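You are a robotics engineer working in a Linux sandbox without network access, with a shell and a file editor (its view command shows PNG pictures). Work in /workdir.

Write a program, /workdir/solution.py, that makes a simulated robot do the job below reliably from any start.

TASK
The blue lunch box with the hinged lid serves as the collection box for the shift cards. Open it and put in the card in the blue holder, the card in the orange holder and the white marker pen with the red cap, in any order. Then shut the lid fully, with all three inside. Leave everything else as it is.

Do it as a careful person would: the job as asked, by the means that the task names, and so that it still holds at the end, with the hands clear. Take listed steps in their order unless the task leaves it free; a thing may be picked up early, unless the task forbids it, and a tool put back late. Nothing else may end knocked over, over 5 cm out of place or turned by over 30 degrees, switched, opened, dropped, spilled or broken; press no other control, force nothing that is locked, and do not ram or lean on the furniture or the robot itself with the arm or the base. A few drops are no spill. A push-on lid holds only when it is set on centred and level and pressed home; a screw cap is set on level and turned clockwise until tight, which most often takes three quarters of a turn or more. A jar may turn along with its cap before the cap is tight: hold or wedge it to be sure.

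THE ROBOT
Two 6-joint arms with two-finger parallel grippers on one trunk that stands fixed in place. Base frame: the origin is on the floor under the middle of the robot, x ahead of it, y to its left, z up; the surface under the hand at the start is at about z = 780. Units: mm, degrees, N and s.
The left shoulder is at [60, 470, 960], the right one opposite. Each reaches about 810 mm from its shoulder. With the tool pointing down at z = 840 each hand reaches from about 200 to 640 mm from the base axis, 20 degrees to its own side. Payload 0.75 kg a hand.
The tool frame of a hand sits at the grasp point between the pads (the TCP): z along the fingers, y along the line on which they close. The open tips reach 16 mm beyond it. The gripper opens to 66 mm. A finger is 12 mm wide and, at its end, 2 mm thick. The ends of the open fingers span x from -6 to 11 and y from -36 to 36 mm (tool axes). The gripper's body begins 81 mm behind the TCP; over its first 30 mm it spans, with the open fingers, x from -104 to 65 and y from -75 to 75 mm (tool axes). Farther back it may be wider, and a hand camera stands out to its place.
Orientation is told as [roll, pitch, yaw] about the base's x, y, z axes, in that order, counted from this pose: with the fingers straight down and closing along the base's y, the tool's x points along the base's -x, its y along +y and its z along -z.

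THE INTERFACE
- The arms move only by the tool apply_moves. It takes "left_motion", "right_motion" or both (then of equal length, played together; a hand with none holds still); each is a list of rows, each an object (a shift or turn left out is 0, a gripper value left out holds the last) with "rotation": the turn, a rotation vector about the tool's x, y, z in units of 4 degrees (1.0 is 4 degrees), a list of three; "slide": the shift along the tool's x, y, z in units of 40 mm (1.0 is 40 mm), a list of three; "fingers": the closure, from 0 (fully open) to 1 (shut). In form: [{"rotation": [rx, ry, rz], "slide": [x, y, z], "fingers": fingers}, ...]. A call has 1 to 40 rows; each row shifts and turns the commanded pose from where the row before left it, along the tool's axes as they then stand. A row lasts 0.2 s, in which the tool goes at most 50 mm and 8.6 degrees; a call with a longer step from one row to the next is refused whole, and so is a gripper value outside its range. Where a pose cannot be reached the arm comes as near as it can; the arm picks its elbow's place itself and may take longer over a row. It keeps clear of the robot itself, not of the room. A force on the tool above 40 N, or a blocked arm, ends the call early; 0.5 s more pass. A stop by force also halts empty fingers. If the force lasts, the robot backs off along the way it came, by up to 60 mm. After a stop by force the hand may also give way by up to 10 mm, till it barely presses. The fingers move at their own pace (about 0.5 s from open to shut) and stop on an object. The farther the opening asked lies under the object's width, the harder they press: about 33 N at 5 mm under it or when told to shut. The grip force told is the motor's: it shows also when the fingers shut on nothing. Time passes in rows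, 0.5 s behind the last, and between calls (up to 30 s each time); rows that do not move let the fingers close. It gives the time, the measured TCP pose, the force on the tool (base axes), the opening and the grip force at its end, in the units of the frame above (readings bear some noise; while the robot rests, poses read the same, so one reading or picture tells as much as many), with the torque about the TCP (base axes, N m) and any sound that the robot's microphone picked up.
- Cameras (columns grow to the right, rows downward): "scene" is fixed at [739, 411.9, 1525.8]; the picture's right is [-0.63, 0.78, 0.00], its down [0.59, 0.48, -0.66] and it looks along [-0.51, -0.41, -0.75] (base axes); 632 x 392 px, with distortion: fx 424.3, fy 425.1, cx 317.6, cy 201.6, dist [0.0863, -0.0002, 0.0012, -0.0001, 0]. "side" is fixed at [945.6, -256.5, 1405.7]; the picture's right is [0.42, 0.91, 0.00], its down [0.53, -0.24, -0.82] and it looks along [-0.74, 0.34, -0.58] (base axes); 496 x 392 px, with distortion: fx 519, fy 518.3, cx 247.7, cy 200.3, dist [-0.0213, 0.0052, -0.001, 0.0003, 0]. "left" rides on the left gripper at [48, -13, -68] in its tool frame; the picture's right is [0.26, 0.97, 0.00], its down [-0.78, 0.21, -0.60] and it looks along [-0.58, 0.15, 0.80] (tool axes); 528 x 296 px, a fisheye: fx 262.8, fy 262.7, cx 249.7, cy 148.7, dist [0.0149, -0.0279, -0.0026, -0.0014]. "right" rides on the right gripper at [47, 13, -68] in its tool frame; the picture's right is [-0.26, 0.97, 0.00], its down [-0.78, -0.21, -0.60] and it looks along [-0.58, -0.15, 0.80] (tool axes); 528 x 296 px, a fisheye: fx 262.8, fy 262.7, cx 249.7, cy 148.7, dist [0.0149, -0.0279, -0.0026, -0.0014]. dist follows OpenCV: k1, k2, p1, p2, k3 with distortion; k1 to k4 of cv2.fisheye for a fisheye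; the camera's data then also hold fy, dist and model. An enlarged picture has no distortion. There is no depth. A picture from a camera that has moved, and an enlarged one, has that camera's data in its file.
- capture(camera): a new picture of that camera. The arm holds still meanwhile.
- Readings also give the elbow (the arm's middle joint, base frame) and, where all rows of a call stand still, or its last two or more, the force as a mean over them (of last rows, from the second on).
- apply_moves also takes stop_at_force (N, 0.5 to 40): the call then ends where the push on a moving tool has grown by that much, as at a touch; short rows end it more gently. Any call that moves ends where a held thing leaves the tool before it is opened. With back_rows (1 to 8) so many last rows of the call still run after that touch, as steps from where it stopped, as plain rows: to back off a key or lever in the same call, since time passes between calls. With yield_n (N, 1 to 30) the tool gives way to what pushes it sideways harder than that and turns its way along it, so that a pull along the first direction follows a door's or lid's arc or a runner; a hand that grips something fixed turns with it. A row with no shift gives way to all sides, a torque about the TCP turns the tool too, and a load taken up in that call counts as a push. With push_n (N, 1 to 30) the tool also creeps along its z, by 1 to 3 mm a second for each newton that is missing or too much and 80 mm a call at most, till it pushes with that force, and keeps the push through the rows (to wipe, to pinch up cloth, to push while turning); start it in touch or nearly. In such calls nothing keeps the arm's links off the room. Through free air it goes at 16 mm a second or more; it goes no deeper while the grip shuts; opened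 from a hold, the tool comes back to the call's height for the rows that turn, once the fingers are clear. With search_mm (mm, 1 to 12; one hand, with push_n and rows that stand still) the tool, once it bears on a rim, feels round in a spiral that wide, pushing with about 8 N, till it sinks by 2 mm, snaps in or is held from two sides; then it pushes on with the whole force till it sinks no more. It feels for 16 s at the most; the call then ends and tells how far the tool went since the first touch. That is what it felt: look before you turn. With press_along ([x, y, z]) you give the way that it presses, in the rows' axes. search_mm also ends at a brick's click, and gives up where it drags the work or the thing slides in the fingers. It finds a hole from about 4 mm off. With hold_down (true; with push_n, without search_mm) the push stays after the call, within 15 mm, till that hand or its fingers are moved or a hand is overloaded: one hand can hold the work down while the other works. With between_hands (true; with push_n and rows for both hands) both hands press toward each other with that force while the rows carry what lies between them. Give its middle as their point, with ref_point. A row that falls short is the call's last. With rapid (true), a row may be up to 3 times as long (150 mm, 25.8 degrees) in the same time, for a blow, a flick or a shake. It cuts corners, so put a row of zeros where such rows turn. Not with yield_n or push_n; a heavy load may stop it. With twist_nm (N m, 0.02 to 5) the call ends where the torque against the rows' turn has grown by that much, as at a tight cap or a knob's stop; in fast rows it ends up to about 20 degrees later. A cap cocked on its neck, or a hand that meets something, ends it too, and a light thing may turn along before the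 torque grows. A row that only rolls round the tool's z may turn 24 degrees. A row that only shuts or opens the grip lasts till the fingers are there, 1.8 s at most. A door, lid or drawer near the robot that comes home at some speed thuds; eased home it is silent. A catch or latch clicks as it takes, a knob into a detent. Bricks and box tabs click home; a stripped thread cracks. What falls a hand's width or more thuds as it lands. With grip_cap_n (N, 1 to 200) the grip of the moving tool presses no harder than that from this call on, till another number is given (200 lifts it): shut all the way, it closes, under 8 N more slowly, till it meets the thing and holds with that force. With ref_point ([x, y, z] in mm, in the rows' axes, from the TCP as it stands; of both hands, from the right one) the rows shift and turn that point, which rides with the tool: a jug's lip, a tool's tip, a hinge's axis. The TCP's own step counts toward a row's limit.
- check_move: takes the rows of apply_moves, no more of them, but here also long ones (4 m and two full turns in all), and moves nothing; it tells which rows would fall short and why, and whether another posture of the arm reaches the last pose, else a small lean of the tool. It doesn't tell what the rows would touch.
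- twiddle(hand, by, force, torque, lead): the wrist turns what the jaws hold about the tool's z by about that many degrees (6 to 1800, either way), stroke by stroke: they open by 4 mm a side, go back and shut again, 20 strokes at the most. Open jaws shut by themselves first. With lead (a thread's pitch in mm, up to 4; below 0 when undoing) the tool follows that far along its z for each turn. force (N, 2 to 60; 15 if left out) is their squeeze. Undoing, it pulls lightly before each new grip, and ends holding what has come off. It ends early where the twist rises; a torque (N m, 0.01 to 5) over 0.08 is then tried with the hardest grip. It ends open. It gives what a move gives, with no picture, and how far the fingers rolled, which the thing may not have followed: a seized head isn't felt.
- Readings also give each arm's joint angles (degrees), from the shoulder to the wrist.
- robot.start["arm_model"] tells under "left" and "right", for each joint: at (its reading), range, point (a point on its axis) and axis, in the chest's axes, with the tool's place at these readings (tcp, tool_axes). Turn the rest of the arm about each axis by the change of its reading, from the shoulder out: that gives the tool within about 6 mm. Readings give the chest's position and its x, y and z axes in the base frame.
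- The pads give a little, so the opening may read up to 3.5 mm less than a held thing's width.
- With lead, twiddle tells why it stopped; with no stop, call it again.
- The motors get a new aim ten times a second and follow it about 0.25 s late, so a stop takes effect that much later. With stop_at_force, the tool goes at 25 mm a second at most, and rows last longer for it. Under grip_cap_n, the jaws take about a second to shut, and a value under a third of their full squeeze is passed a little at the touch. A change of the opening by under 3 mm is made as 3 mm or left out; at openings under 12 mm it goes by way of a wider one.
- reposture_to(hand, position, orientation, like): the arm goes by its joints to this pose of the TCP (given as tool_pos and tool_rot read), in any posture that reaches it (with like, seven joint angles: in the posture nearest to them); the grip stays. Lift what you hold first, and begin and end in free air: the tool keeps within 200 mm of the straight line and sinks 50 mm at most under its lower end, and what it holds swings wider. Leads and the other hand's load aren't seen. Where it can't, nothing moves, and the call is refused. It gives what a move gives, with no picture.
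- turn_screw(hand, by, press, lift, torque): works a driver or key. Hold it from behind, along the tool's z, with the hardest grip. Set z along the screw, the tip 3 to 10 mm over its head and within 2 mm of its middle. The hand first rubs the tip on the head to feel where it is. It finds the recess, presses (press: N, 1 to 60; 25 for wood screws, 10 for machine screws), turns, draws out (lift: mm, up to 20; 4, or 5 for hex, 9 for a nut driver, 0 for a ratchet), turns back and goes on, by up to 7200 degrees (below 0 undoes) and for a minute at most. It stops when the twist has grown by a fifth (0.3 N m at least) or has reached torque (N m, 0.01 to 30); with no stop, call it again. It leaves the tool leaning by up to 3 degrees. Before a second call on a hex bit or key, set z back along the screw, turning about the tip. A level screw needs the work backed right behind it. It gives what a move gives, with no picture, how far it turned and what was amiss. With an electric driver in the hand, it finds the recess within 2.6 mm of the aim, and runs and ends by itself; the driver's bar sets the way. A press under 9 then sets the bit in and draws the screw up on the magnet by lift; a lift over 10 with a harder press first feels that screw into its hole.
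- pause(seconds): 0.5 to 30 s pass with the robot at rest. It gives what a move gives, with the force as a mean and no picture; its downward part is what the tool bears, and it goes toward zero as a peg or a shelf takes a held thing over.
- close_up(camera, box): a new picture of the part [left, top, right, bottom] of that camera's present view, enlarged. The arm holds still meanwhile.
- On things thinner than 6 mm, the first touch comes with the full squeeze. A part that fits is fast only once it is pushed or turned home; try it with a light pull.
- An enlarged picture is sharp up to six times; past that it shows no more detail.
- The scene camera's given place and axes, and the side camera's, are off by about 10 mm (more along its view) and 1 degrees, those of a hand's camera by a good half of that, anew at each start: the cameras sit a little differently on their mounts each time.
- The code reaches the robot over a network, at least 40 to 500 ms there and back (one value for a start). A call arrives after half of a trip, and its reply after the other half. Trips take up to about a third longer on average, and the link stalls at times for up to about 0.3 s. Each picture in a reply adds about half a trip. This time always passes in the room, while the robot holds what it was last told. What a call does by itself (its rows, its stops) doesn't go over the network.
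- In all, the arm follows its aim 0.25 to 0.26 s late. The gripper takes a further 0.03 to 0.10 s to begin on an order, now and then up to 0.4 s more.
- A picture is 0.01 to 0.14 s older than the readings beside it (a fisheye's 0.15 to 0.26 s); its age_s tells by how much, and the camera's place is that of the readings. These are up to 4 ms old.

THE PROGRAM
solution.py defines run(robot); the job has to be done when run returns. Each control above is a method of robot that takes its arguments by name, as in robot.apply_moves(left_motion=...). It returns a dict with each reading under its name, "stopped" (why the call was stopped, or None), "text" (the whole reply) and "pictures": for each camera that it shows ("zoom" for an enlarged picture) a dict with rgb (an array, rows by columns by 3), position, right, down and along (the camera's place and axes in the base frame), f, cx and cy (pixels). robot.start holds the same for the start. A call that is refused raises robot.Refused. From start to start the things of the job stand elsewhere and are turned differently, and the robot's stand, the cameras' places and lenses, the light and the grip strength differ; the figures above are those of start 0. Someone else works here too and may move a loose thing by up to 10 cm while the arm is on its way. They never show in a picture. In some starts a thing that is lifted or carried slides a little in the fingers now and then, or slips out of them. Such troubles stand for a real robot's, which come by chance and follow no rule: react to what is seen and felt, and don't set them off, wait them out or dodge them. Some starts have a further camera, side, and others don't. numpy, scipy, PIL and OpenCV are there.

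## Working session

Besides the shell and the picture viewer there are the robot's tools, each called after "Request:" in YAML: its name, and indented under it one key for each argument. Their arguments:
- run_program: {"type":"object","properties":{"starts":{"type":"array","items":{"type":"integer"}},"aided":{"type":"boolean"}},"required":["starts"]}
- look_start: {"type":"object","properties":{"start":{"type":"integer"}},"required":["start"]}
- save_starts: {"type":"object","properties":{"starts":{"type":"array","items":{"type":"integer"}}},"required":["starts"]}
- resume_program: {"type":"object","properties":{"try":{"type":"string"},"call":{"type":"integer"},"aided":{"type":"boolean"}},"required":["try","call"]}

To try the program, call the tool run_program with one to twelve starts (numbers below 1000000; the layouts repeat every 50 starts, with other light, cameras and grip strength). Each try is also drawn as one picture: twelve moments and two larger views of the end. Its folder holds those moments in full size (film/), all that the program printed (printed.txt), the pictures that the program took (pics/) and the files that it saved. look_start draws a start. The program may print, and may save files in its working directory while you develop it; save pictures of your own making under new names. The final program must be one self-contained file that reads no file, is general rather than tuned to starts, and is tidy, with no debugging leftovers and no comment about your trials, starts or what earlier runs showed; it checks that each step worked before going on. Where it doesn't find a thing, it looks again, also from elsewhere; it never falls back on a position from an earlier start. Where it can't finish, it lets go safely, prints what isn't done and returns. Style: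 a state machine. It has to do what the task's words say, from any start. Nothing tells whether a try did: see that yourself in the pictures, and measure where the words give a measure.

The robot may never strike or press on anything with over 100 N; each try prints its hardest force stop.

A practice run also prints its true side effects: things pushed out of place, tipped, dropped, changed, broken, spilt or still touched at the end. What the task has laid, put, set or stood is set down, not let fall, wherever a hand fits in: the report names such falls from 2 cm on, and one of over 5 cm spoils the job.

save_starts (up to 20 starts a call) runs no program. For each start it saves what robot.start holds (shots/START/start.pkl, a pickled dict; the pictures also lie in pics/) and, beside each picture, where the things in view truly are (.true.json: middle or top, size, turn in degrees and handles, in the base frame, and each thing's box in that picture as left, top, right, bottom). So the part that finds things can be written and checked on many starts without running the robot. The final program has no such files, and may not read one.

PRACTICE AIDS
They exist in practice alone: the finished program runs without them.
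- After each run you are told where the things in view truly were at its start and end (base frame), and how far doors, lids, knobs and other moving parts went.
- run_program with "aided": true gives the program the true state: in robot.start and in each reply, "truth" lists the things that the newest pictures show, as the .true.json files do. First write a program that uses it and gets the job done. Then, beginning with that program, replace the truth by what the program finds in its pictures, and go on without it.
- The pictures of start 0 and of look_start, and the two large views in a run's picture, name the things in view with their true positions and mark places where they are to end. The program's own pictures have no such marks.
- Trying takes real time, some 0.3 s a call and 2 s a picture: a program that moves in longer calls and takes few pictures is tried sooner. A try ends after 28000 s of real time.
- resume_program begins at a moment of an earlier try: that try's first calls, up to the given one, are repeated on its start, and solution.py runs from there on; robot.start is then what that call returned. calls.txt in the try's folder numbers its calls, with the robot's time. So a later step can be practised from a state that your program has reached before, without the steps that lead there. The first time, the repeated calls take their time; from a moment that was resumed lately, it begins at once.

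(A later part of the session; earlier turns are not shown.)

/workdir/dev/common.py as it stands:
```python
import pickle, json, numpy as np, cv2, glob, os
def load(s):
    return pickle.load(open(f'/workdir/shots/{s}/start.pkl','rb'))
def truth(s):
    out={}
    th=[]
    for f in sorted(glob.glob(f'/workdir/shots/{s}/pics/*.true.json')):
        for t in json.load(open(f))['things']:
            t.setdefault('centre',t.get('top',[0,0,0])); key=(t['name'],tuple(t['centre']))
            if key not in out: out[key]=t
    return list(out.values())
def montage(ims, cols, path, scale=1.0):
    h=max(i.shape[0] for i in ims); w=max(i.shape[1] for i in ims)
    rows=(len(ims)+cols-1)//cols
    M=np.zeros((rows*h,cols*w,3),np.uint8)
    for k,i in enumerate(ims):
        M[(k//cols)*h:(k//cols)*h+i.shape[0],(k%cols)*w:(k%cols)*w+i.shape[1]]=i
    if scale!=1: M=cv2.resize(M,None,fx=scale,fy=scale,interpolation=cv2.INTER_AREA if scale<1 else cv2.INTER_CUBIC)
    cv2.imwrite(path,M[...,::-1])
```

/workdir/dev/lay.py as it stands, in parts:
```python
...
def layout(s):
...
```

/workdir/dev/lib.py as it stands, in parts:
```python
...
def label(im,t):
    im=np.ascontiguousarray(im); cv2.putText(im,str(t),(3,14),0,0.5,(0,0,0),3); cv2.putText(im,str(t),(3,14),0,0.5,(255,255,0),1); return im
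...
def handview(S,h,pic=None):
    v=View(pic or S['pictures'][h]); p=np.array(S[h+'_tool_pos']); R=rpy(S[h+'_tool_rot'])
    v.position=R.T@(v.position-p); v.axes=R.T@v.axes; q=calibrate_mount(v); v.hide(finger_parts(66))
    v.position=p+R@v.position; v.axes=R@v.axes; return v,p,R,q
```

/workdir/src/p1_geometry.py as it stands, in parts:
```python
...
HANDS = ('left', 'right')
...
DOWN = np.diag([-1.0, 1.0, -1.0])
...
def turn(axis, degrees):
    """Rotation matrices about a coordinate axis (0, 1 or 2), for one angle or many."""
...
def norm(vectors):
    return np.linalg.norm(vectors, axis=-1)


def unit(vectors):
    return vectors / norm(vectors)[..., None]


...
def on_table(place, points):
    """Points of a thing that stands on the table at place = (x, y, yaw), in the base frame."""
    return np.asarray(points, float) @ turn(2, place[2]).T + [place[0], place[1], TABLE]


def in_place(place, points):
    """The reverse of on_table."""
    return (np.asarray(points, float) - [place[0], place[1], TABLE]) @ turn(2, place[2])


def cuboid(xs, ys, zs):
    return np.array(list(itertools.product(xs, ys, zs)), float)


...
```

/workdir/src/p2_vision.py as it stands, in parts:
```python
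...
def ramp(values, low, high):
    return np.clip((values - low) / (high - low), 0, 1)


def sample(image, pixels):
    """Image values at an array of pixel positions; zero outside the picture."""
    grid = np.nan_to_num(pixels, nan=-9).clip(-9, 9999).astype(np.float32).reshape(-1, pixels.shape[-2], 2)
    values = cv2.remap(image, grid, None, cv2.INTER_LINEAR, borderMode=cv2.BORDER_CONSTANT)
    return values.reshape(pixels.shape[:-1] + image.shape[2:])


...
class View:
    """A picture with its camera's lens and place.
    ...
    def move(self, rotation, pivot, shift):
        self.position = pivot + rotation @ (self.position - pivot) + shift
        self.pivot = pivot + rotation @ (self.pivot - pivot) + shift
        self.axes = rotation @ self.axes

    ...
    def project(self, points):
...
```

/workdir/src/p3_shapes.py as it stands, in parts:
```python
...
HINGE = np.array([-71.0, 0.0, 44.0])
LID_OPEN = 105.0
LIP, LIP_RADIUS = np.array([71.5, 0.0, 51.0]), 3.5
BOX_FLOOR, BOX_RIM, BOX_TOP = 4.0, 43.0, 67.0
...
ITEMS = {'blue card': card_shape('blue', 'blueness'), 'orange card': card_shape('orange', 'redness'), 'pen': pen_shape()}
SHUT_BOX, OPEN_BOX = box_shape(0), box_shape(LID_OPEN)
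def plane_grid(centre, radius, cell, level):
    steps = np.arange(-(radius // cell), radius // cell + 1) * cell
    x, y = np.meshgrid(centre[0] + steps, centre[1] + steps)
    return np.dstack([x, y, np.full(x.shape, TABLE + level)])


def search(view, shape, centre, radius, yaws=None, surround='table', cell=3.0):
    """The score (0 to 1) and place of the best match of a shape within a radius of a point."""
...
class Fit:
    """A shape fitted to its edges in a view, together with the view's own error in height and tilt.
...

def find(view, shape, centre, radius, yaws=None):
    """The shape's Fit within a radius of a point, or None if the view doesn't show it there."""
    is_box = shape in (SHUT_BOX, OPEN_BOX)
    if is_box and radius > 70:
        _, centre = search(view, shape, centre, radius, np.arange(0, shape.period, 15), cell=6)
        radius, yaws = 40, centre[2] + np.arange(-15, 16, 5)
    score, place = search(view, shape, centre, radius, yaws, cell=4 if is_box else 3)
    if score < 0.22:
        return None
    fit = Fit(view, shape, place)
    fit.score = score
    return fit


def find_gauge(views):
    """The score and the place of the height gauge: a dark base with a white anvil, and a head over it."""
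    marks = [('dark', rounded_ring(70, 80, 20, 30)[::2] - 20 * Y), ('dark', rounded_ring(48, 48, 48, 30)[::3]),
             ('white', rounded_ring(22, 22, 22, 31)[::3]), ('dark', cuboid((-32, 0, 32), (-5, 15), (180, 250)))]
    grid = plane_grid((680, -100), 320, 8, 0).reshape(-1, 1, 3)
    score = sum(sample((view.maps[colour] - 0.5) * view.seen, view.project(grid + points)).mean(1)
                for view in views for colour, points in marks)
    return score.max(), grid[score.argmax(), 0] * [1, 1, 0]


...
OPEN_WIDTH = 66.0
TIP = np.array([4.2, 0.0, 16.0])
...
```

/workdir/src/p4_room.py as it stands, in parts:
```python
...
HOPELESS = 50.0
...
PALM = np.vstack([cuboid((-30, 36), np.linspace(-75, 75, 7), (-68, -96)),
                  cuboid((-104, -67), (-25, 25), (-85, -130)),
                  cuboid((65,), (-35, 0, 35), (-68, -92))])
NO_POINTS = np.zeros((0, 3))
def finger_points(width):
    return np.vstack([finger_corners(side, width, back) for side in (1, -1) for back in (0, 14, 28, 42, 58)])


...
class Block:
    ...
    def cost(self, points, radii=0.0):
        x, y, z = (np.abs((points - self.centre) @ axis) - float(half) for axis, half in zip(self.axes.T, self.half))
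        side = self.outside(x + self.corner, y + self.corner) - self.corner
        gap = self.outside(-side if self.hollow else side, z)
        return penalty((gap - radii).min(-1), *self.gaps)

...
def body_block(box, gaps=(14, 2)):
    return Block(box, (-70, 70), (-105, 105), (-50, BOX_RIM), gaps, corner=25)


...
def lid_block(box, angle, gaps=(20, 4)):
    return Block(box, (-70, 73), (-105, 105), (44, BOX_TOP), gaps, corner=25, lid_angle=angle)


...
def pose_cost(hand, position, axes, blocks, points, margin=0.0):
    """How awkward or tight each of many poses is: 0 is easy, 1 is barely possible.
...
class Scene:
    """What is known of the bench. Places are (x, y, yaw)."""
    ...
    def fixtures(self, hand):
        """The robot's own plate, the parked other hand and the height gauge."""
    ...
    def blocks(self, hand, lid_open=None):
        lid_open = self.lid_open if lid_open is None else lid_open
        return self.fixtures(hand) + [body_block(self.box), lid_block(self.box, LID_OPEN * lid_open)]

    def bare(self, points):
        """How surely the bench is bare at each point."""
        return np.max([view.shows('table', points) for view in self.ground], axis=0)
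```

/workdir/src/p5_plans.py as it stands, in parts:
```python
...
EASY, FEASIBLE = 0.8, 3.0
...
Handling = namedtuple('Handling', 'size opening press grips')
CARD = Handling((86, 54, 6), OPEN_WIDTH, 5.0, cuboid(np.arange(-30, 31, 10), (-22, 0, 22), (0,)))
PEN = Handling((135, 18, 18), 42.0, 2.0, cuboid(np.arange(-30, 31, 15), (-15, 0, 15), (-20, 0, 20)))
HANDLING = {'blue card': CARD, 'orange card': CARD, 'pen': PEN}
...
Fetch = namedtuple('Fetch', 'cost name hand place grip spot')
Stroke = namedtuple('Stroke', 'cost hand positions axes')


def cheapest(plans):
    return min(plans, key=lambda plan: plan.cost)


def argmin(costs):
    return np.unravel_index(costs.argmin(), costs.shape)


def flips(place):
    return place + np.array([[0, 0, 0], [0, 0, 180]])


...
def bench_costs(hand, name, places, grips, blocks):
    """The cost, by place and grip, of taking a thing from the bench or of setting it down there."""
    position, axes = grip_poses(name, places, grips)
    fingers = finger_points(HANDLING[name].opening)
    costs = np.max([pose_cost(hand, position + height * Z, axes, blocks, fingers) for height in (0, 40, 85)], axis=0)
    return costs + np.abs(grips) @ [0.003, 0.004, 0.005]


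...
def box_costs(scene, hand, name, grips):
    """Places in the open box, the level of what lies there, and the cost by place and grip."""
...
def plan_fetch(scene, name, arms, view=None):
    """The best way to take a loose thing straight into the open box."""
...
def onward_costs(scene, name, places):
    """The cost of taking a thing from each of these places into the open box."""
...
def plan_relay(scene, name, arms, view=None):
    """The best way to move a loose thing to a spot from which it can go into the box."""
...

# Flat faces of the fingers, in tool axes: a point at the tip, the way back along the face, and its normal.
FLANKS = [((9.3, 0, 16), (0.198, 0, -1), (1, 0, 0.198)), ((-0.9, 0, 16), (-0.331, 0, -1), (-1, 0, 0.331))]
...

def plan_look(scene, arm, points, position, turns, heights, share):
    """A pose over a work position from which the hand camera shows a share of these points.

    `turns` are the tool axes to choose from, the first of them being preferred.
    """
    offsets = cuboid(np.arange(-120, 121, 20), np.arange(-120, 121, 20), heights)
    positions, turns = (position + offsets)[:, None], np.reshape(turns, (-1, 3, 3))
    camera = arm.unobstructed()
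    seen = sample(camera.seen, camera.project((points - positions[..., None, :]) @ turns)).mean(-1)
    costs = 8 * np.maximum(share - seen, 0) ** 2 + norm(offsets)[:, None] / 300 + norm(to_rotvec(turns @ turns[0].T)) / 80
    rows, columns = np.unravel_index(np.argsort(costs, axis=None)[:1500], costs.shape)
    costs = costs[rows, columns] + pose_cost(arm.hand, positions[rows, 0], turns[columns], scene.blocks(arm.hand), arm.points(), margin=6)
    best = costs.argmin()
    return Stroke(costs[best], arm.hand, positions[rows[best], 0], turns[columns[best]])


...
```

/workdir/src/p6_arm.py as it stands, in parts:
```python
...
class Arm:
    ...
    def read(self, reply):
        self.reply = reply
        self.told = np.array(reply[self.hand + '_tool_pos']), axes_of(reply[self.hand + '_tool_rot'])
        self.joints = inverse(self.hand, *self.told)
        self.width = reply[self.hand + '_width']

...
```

```bash
cd /workdir; cp -r src tmp/src_v1; python3 - <<'EOF'
import re
p='src/p5_plans.py'; s=open(p).read()
s=s.replace("PEN = Handling((135, 18, 18), 42.0,","PEN = Handling((135, 18, 18), 35.0,")
s=s.replace("""Stroke = namedtuple('Stroke', 'cost hand positions axes')
""","""# A run of tool poses, planned for the thing `name` at `place`; the second one is the last in free air.
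Stroke = namedtuple('Stroke', 'cost name hand place width positions axes')
Lookout = namedtuple('Lookout', 'cost hand position axes')
""")
head=s[:s.index("# Flat faces of the fingers")]
tail=s[s.index("def plan_look("):]
tail=tail.replace("return Stroke(costs[best], arm.hand,","return Lookout(costs[best], arm.hand,")
mid='''# Where a finger can bear on the lid, in tool axes: a point at the tip, the way back from it, and the normal.
FLANKS = [((9.3, 0, 16), (0.198, 0, -1), (1, 0, 0.198)), ((-0.9, 0, 16), (-0.331, 0, -1), (-1, 0, 0.331))]
PADS = [((4.2, 33 * side, 16), (0, 0.083 * side, -1), (0, -side, -0.083)) for side in (1, -1)]
PAD_EDGES = [((flank[0][0], *pad[0][1:]), (flank[1][0], *pad[1][1:]), 0.77 * unit(np.array(flank[2])) + 0.64 * np.array(pad[2]))
             for flank in FLANKS for pad in PADS]
SKEWS = np.arange(-60, 61, 10)


def lip_poses(box, face, angles, slopes, skews, alongs, overlaps, gaps):
    """Tool poses that lay a face of a finger under the lip of the turning lid; the arguments broadcast.

    The face rises by its slope away from the hinge and lies a gap from the lip's axis. The finger
    leans along the lip by its skew, and its tip lies an overlap below the lip.
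    """
    def frame(normal, back):
        return np.stack(np.broadcast_arrays(normal, back, np.cross(normal, back)), -1)

    tip, back, normal = np.array(face, float)
    up, inward = turn(1, -slopes) @ X, turn(1, -slopes) @ Z
    skews, alongs, overlaps, gaps = (np.asarray(values)[..., None] for values in (np.radians(skews), alongs, overlaps, gaps))
    rise = np.cos(skews) * up + np.sin(skews) * Y
    axes = frame(inward, rise) @ frame(unit(normal), unit(back)).T
    lip = HINGE + turn(1, -angles) @ (LIP - HINGE) + alongs * Y
    return on_table(box, lip - gaps * inward - overlaps * rise / np.cos(skews) - axes @ tip), turn(2, box[2]) @ axes


def blend(starts, ends, shares):
    """Slopes and skews along strokes."""
    return [starts[:, [column]] + (ends - starts)[:, [column]] * shares for column in (0, 1)]


class Opening:
    """The shut fingers lift the lid by its lip, on a sloping flank, until it falls open.

    A start is (slope, skew, place along the lip); an end is (slope, skew, the lid's last angle).
    """
    faces, width, first_steps = FLANKS, 0.0, 6
    starts = cuboid((70,), SKEWS, (-18, 0, 18))
    ends = cuboid((35, 50, 70, 95), SKEWS, (88,))

    @staticmethod
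    def poses(box, face, starts, ends):
        angles = np.array([0, 0, 0, 0, 5, 12, 20, 30, 40, 50, 60, 70, 80, 88, 88.0])
        overlaps = np.array([-25, 12] + [20] * 12 + [-10])
        gaps = LIP_RADIUS + np.array([25, 20, 8] + [-5] * 11 + [15])
        slopes, skews = blend(starts, ends, ramp(angles, 15, 75))
        return angles, *lip_poses(box, face, angles, slopes, skews, starts[:, 2:], overlaps, gaps)

    @staticmethod
    def preference(starts, ends):
        return (starts[:, 1] / 100) ** 2 + np.abs(starts[:, 2]) / 200 + norm((ends - starts)[:, :2]) / 250

    @staticmethod
    def idle_parts(face):
        return PALM


class Hooking(Opening):
    """The same with the edge of one open finger, which reaches round to a lip that faces away."""
    faces, width = PAD_EDGES, OPEN_WIDTH
    starts = cuboid((72,), np.arange(-60, 61, 5), (-20, 0, 20))

    @staticmethod
    def preference(starts, ends):
        return 0.2 + Opening.preference(starts, ends)

    @staticmethod
    def idle_parts(face):
        fingers = finger_points(OPEN_WIDTH)
        return np.vstack([PALM, fingers[fingers[:, 1] * face[0][1] < 0]])


class Shutting(Opening):
    """The open fingers stand astride the lid's edge: the rear one tips it over, the front one lets it down."""
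    faces, width, first_steps = PADS, OPEN_WIDTH, 3
    starts = cuboid((35, 45, 55, 70, 85, 100, 115), SKEWS[1:-1], (-66, -33, 0, 33, 66))
    ends = np.array([(slope, skew, last) for slope, last in ((55, 6), (70, 15), (85, 28), (100, 42)) for skew in SKEWS[1:-1]])

    @staticmethod
    def poses(box, face, starts, ends):
        pushing = np.tile([112, 112, 105, 96, 87, 78, 70.0], (len(starts), 1))
        angles = np.hstack([pushing, np.linspace(50, ends[:, 2], 5, axis=1), ends[:, 2:]])
        slopes, skews = blend(starts, ends, ramp(angles, 80, 45))
        edge = turn(1, slopes - angles) @ ([66.5, 0, 63.5] - LIP)
        overlaps, gaps = 26 - edge[..., 0], OPEN_WIDTH + 4 - np.maximum(edge[..., 2], LIP_RADIUS)
        overlaps[:, 0] -= 62
        overlaps[:, 7:], gaps[:, 7:] = [24, 22, 19, 16, 14, -22], LIP_RADIUS + np.array([0, 0, 0, 0, 0, 16])
        return np.minimum(angles, LID_OPEN), *lip_poses(box, face, angles, slopes, skews, starts[:, 2:], overlaps, gaps)

    @staticmethod
    def preference(starts, ends):
        steep = (np.maximum(75 - starts[:, 0], 0) / 45) ** 2
        return steep + (starts[:, 1] / 90) ** 2 + np.abs(starts[:, 2]) / 400 + norm((ends - starts)[:, :2]) / 250 + ends[:, 2] / 50


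def stroke_costs(scene, box, hand, kind, face, starts, ends, steps):
    """The cost and the poses of some strokes at the lid, over their first steps."""
    angles, positions, axes = kind.poses(box, face, starts, ends)
    angles, positions, axes = np.broadcast_to(angles, positions.shape[:2])[:, :steps], positions[:, :steps], axes[:, :steps]
    costs = pose_cost(hand, positions, axes, scene.fixtures(hand), finger_points(kind.width))
    idle = positions[..., None, :] + kind.idle_parts(face) @ np.swapaxes(axes, -1, -2)
    by_shut_lid = on_table(box, (in_place(box, idle) - HINGE) @ turn(1, -angles) + HINGE)
    costs += body_block(box).cost(idle) + lid_block(box, 0, (15, 3)).cost(by_shut_lid)
    return costs.max(-1) + kind.preference(starts, ends), positions, axes


def plan_lid(scene, box, kinds):
    """The best stroke of these kinds at the lid: the best starts are tried with every end."""
    plans = [Stroke(HOPELESS, 'box', None, box, None, None, None)]
    for hand, kind in itertools.product(HANDS, kinds):
        for face in kind.faces:
            costs = stroke_costs(scene, box, hand, kind, face, kind.starts, kind.starts * [1, 1, 0], kind.first_steps)[0]
            if costs.min() < cheapest(plans).cost:
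                best = kind.starts[np.argsort(costs)[:8]]
                starts, ends = np.repeat(best, len(kind.ends), axis=0), np.tile(kind.ends, (len(best), 1))
                costs, positions, axes = stroke_costs(scene, box, hand, kind, face, starts, ends, None)
                best = costs.argmin()
                plans.append(Stroke(costs[best], 'box', hand, box, kind.width, positions[best], axes[best]))
    return cheapest(plans)


DRAG_DEPTH, DRAG_LOSS = 8.0, 13.0


def plan_fingertips(scene, name, spots, shifts, depth, costs):
    """The best stroke that presses the shut fingertips on a spot of a thing and draws it along by a shift.

    Spots, shifts and their costs broadcast.
    """
    place, fingers = (scene.box, NO_POINTS) if name == 'box' else (scene.loose[name], finger_points(0))
    shifts = shifts * (1 + DRAG_LOSS / np.maximum(norm(shifts), 1))[..., None]
    heights, shares = np.array([45, 14, -depth, -depth, 45]), np.array([0, 0, 0, 1, 1])
    tracks = on_table(place, spots)[..., None, :] + np.outer(heights, Z) + shares[:, None] * shifts[..., None, :]
    leans = np.vstack([cuboid((0,), (0,), range(0, 360, 45)), cuboid(range(0, 360, 30), (20, 35, 50), range(0, 360, 45))])
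    axes = turn(2, leans[:, 0]) @ turn(1, leans[:, 1]) @ turn(2, leans[:, 2]) @ DOWN
    positions = tracks.reshape(-1, 1, 5, 3) - (axes @ TIP - 5 * np.abs(axes[:, 2, :1]) * Z)[:, None]
    plans = []
    for hand in HANDS:
        totals = pose_cost(hand, positions, axes[:, None], scene.blocks(hand), fingers).max(-1)
        totals += (leans[:, 1] / 70) ** 2 + np.reshape(costs, (-1, 1))
        track, lean = argmin(totals)
        plans.append(Stroke(totals[track, lean], name, hand, place, 0.0, positions[track, lean], np.tile(axes[lean], (5, 1, 1))))
    return cheapest(plans)


def clear_shifts(scene, place, half, lengths):
    """No shift, and those shifts of a thing with these half sizes that lead over bare bench only."""
    shifts = np.vstack([turn(2, np.arange(0, 360, 22.5)) @ X * length for length in lengths])
    grid = plane_grid(place, max(half) + max(lengths) + 40, 6, 0).reshape(-1, 3)
    things = grid[(scene.bare(grid) < 0.3) & (np.abs(in_place(place, grid)[:, :2]) > np.add(half, 14)).any(1)]
    passing = in_place(place, things - np.linspace(0.25 * shifts, shifts, 4)[:, :, None])
    hits = (np.abs(passing[..., :2]) < np.add(half, 6)).all(-1).any(0).sum(-1)
    return np.vstack([np.zeros(3), shifts[hits <= 2]])


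def plan_card_drag(scene, name):
    """The best way to slide a card to where it can be gripped."""
    shifts = clear_shifts(scene, scene.loose[name], np.array(CARD.size[:2]) / 2, (35, 70, 105))
    places = scene.loose[name] + shifts
    both = np.vstack([places, places + [0, 0, 180]])
    picks = np.min([bench_costs(hand, name, both, CARD.grips, scene.blocks(hand)) for hand in HANDS], axis=(0, 2))
    costs = np.minimum(onward_costs(scene, name, places), picks.reshape(2, -1).min(0) + 0.6) + norm(shifts) / 400
    best = np.argsort(costs)[:6]
    return plan_fingertips(scene, name, CARD.size[2] * Z, shifts[best], DRAG_DEPTH, costs[best])


def plan_box_drag(scene, cost_at):
    """The best way to slide the shut box to a place where cost_at(place) is low."""
    shifts = clear_shifts(scene, scene.box, (72, 105), (25, 45, 70, 95, 120))
    costs = np.full(len(shifts), HOPELESS)
    for index, shift in enumerate(shifts):
        if norm(shift) / 200 < costs.min():
            costs[index] = cost_at(scene.box + shift) + norm(shift) / 200
    best = np.argsort(costs)[:3]
    return plan_fingertips(scene, 'box', BOX_TOP * Z, shifts[best], DRAG_DEPTH, costs[best])


'''
open(p,'w').write(head+mid+tail)

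p='src/p3_shapes.py'; s=open(p).read()
old=s[s.index("def find(view"):s.index("def find_gauge")]
new='''def find(view, shape, centre, radius, yaws=None):
    """The shape's Fit within a radius of a point, or None if the view doesn't show it there."""
    is_box = shape in (SHUT_BOX, OPEN_BOX)
    if is_box:
        _, centre = search(view, shape, centre, radius, np.arange(0, shape.period, 15) if yaws is None else yaws, cell=6)
        radius, yaws = 24, centre[2] + np.arange(-12, 13, 4)
    score, place = search(view, shape, centre, radius, yaws, cell=4 if is_box else 3)
    if score < 0.22:
        return None
    fit = Fit(view, shape, place)
    fit.score = score
    return fit


'''
s=s.replace(old,new); open(p,'w').write(s)
EOF
cat > dev/t_plan.py <<'EOF'
from lib import *
import time
np.set_printoptions(precision=0,suppress=True)
def scene_of(s):
    L=layout(s); S=load(s); sc=Scene(); sc.box=L['box']; sc.gauge=np.array([*(L['gauge'] if L['gauge'] is not None else (600,-10)),0])
    sc.loose={n:L[k] for n,k in zip(ITEMS,('blue','orange','pen'))}
    for c in('scene','side'):
        v=View(S['pictures'][c]); F=find(v,SHUT_BOX,L['box'],60,[L['box'][2]]); v.move(F.tilt,v.pivot,F.lift*Z)
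        v.move(turn(2,L['box'][2]-F.place[2]),F.place*[1,1,0],(L['box']-F.place)*[1,1,0]); sc.ground.append(v)
    for h in HANDS: sc.ground.append(handview(S,h)[0])
    return sc
if __name__=='__main__':
  arms={h:None for h in HANDS}
  for s in (map(int,sys.argv[1:]) if sys.argv[1:] else range(40)):
    sc=scene_of(s); t=time.time(); o=plan_lid(sc,sc.box,(Opening,Hooking))
    line=f'{s:2d} open {o.cost:.1f}{str(o.hand)[0]}{o.width}'
    if o.cost>1.2:
        d=plan_box_drag(sc,lambda b:plan_lid(sc,b,(Opening,Hooking)).cost); sh=(d.positions[3]-d.positions[2]); line+=f' D {d.cost:.1f} {sh[:2]}'
        if d.cost+.3<o.cost: sc.box=sc.box+sh*(1-13/max(norm(sh),13))
    c=plan_lid(sc,sc.box,(Shutting,)); line+=f' shut {c.cost:.1f}{c.hand[0]}'
    for n in ITEMS:
        f=plan_fetch(sc,n,arms); line+=f' | {n[0]} {f.cost:.1f}{f.hand[0]}'
        if f.cost>EASY:
            r=plan_relay(sc,n,arms); line+=f' R {r.cost:.1f}{str(r.hand)[0]}'
            if min(r.cost,f.cost)>1.5 and n!='pen': d=plan_card_drag(sc,n); line+=f' D {d.cost:.1f} {(d.positions[3]-d.positions[2])[:2]}'
    print(line,f'{time.time()-t:.0f}s',flush=True)
EOF
cd dev; (python3 t_plan.py $(seq 0 2 39) > ../tmp/pl0.txt 2>&1 &  python3 t_plan.py $(seq 1 2 39) > ../tmp/pl1.txt 2>&1; wait); sort -n ../tmp/pl0.txt ../tmp/pl1.txt
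```

```text
 0 open 0.1l0.0 shut 0.9l | b 0.1l | o 2.6r R 0.3r | p 0.4l 2s
 1 open 0.2l0.0 shut 0.3l | b 0.0l | o 0.1r | p 0.2l 3s
 2 open 0.4r0.0 shut 0.9l | b 2.5l R 0.9l | o 1.1r R 1.0r | p 0.7r 1s
 3 open 0.1r0.0 shut 1.3r | b 0.5l | o 0.1r | p 0.2r 2s
 4 open 50.0NNone D 0.8 [-100.   41.] shut 0.2l | b 0.0l | o 1.6r R 0.9r | p 3.2l R 0.1l 12s
 5 open 1.3r66.0 D 1.0 [-15.  35.] shut 0.3r | b 0.0l | o 0.1r | p 50.0l R 5.5l 12s
 6 open 0.8l66.0 shut 0.2l | b 0.0l | o 0.1r | p 0.5r 2s
 7 open 0.1l0.0 shut 0.4l | b 0.0l | o 0.0r | p 0.1l 3s
 8 open 0.1r0.0 shut 0.9l | b 7.5l R 0.7l | o 0.2r | p 0.3r 2s
 9 open 0.2r0.0 shut 0.8r | b 10.5l R 0.4l | o 0.0r | p 0.1r 2s
10 open 0.0l0.0 shut 0.5l | b 0.0l | o 1.1r R 0.1r | p 0.1l 3s
11 open 0.1r0.0 shut 0.8l | b 4.1l R 0.9l | o 0.1r | p 0.1r 2s
12 open 0.9l66.0 shut 0.4l | b 1.2l R 0.8l | o 5.2l R 0.1r | p 0.1l 4s
13 open 0.0r0.0 shut 0.8r | b 0.2l | o 0.1r | p 0.1r 2s
14 open 0.1l0.0 shut 0.6l | b 1.2l R 0.9l | o 0.5r | p 0.3r 2s
15 open 0.0l0.0 shut 0.3l | b 2.9l R 0.2l | o 0.2l | p 0.0l 3s
16 open 50.0NNone D 3.1 [-123.   51.] shut 0.4l | b 0.9l R 0.6l | o 0.5r | p 4.7l R 50.0N 7s
17 open 1.5l66.0 D 0.9 [-22.  54.] shut 0.3l | b 50.0l R 50.0N D 1.8 [109. -45.] | o 2.3l R 0.1r | p 0.0l 29s
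18 open 1.5l66.0 D 0.8 [-41. 100.] shut 0.2l | b 0.0l | o 5.1r R 5.6r D 0.6 [0. 0.] | p 4.4l R 0.9l 20s
19 open 0.1r0.0 shut 0.8l | b 0.3l | o 0.1r | p 0.1r 2s
20 open 0.0l0.0 shut 0.4l | b 50.0l R 50.0N D 0.6 [-118.    0.] | o 50.0l R 6.0r D 1.0 [-118.    0.] | p 4.1l R 2.0r 5s
21 open 0.0l0.0 shut 0.5l | b 7.2l R 1.3l | o 2.9r R 0.1r | p 0.1l 3s
22 open 0.1l0.0 shut 0.6l | b 0.1l | o 1.8r R 0.6r | p 0.1l 3s
23 open 0.1l0.0 shut 0.9l | b 0.1l | o 1.6l R 0.1r | p 0.1l 2s
24 open 0.8r66.0 shut 0.3r | b 0.1l | o 0.0r | p 1.0r R 2.0l 4s
25 open 0.1l0.0 shut 0.6l | b 0.1l | o 0.1r | p 0.1r 3s
26 open 50.0NNone D 50.2 [0. 0.] shut 0.8l | b 1.1l R 0.9l | o 0.9r R 0.9r | p 1.2l R 0.7l 5s
27 open 0.6l0.0 shut 4.3r | b 3.8l R 2.0l D 0.6 [0. 0.] | o 50.0l R 2.1r D 0.6 [0. 0.] | p 2.1l R 2.7r 4s
28 open 0.0r0.0 shut 0.5r | b 0.1l | o 0.0r | p 0.1r 3s
29 open 0.6r0.0 shut 0.6l | b 0.9l R 0.5l | o 2.6r R 0.7r | p 0.2l 2s
30 open 0.2r0.0 shut 3.0r | b 3.4l R 0.8l | o 0.4r | p 1.7r R 0.5l 3s
31 open 2.1l66.0 D 0.7 [-76.  76.] shut 0.2l | b 50.0l R 5.0l D 5.6 [0. 0.] | o 0.9l R 0.1r | p 0.3l 23s
32 open 0.1l0.0 shut 0.4l | b 2.0l R 0.2l | o 4.8r R 0.2r | p 0.1l 3s
33 open 1.3l66.0 D 0.7 [-41. 100.] shut 0.2l | b 0.0l | o 0.8r | p 6.7r R 4.5r 27s
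34 open 50.0NNone D 1.2 [-100.   41.] shut 0.3l | b 1.3l R 1.1l | o 50.0l R 0.1r | p 2.5l R 0.2l 8s
35 open 0.1l0.0 shut 0.4r | b 0.0l | o 0.1r | p 0.1r 3s
36 open 50.0NNone D 1.1 [-83.   0.] shut 0.3l | b 0.1l | o 7.6l R 0.4l | p 0.2l 9s
37 open 0.1l0.0 shut 0.6l | b 0.1l | o 0.1r | p 0.1l 3s
38 open 0.0l0.0 shut 0.5l | b 0.1l | o 0.1r | p 0.1l 3s
39 open 4.1r0.0 D 0.8 [-77. -32.] shut 0.7l | b 6.4l R 0.6l | o 0.4r | p 0.2l 32s
```

```bash
cd /workdir/dev; cat > t_top.py <<'EOF'
from t_plan import *
ims=[]
for s in map(int,sys.argv[1:]):
    sc=scene_of(s); g=plane_grid((450,40),330,1.6,0); v=sc.ground[0]
    im=sample(v.rgb,v.project(g)); b=sc.bare(g); im=(im*(0.45+0.55*(b<0.3))[...,None]).astype(np.uint8)
    im=np.ascontiguousarray(im)
    P=on_table(sc.box,np.array([[69,105,0],[-69,105,0],[-69,-105,0],[69,-105,0],[69,-33,0],[80,0,0],[69,33,0]]))
    cv2.polylines(im,[((P[:,:2]-g[0,0,:2])/1.6).astype(np.int32)],True,(255,0,255),1)
    ims.append(label(np.rot90(im,1)[:, ::-1],s))
montage(ims,3,'../tmp/top.png')
EOF
python3 t_top.py 26 16 4 20 27 39
```

```text
(no output)
```

View /workdir/tmp/top.png

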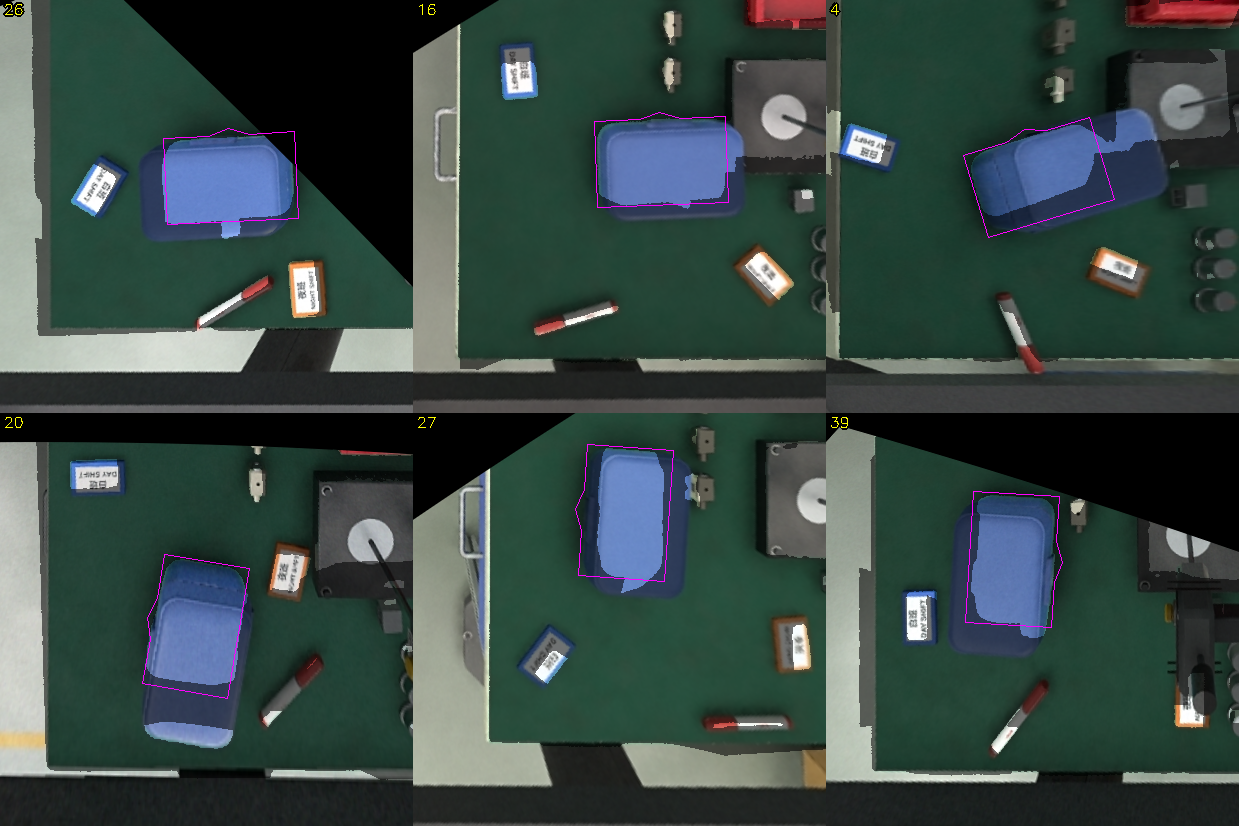

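```bash
cd /workdir/dev; cat > t_why.py <<'EOF'
from t_plan import *
np.set_printoptions(precision=1,suppress=True)
for s,n in((5,'pen'),(33,'pen'),(27,'pen'),(27,'orange card'),(20,'orange card'),(20,'pen'),(24,'pen')):
    sc=scene_of(s); pl=flips(sc.loose[n]); G=HANDLING[n].grips
    for h in HANDS:
        B=sc.blocks(h,False); c=bench_costs(h,n,pl,G,B); f,g=argmin(c)
        if c.min()<50:
            print(s,n,h,'%.1f'%c.min(),G[g],'none',bench_costs(h,n,pl[f],G[g:g+1],[])[0],[float('%.1f'%bench_costs(h,n,pl[f],G[g:g+1],[b])[0,0]) for b in B],'box',box_costs(sc,h,n,G)[2].min().round(1))
EOF
python3 t_why.py
```

```text
5 pen left 3.1 [ 0. 15. 20.] none [0.2] [2.7, 0.3, 0.2, 0.2, 0.2, 0.2, 0.5] box 0.0
5 pen right 3.2 [  0. -15. -20.] none [0.2] [2.9, 0.2, 0.2, 0.2, 0.2, 0.2, 0.5] box 0.0
33 pen left 2.1 [15. 15.  0.] none [0.1] [1.6, 0.1, 0.1, 0.1, 0.1, 0.1, 0.7] box 0.0
33 pen right 2.3 [ 0. 15.  0.] none [0.4] [2.3, 0.5, 0.4, 0.4, 0.4, 0.4, 0.4] box 0.0
27 pen left 0.2 [30. 15.  0.] none [0.2] [0.2, 0.2, 0.2, 0.2, 0.2, 0.2, 0.2] box 1.0
27 pen right 0.0 [0. 0. 0.] none [0.] [0.0, 0.0, 0.0, 0.0, 0.0, 0.0, 0.0] box 50.0
27 orange card right 0.0 [0. 0. 0.] none [0.] [0.0, 0.0, 0.0, 0.0, 0.0, 0.0, 0.0] box 50.0
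20 orange card right 2.5 [-20. -22.   0.] none [0.2] [0.2, 0.2, 0.3, 0.2, 0.2, 0.3, 2.2] box 3.1
20 pen left 0.6 [-30. -15.  20.] none [0.3] [0.3, 0.6, 0.3, 0.3, 0.3, 0.3, 0.3] box 0.0
20 pen right 0.0 [0. 0. 0.] none [0.] [0.0, 0.0, 0.0, 0.0, 0.0, 0.0, 0.0] box 2.7
24 pen left 1.6 [ 0.  0. 20.] none [0.1] [1.6, 0.1, 0.1, 0.1, 0.1, 0.1, 0.1] box 0.0
24 pen right 1.6 [  0.   0. -20.] none [0.1] [1.6, 0.1, 0.1, 0.1, 0.1, 0.1, 0.1] box 0.0
```

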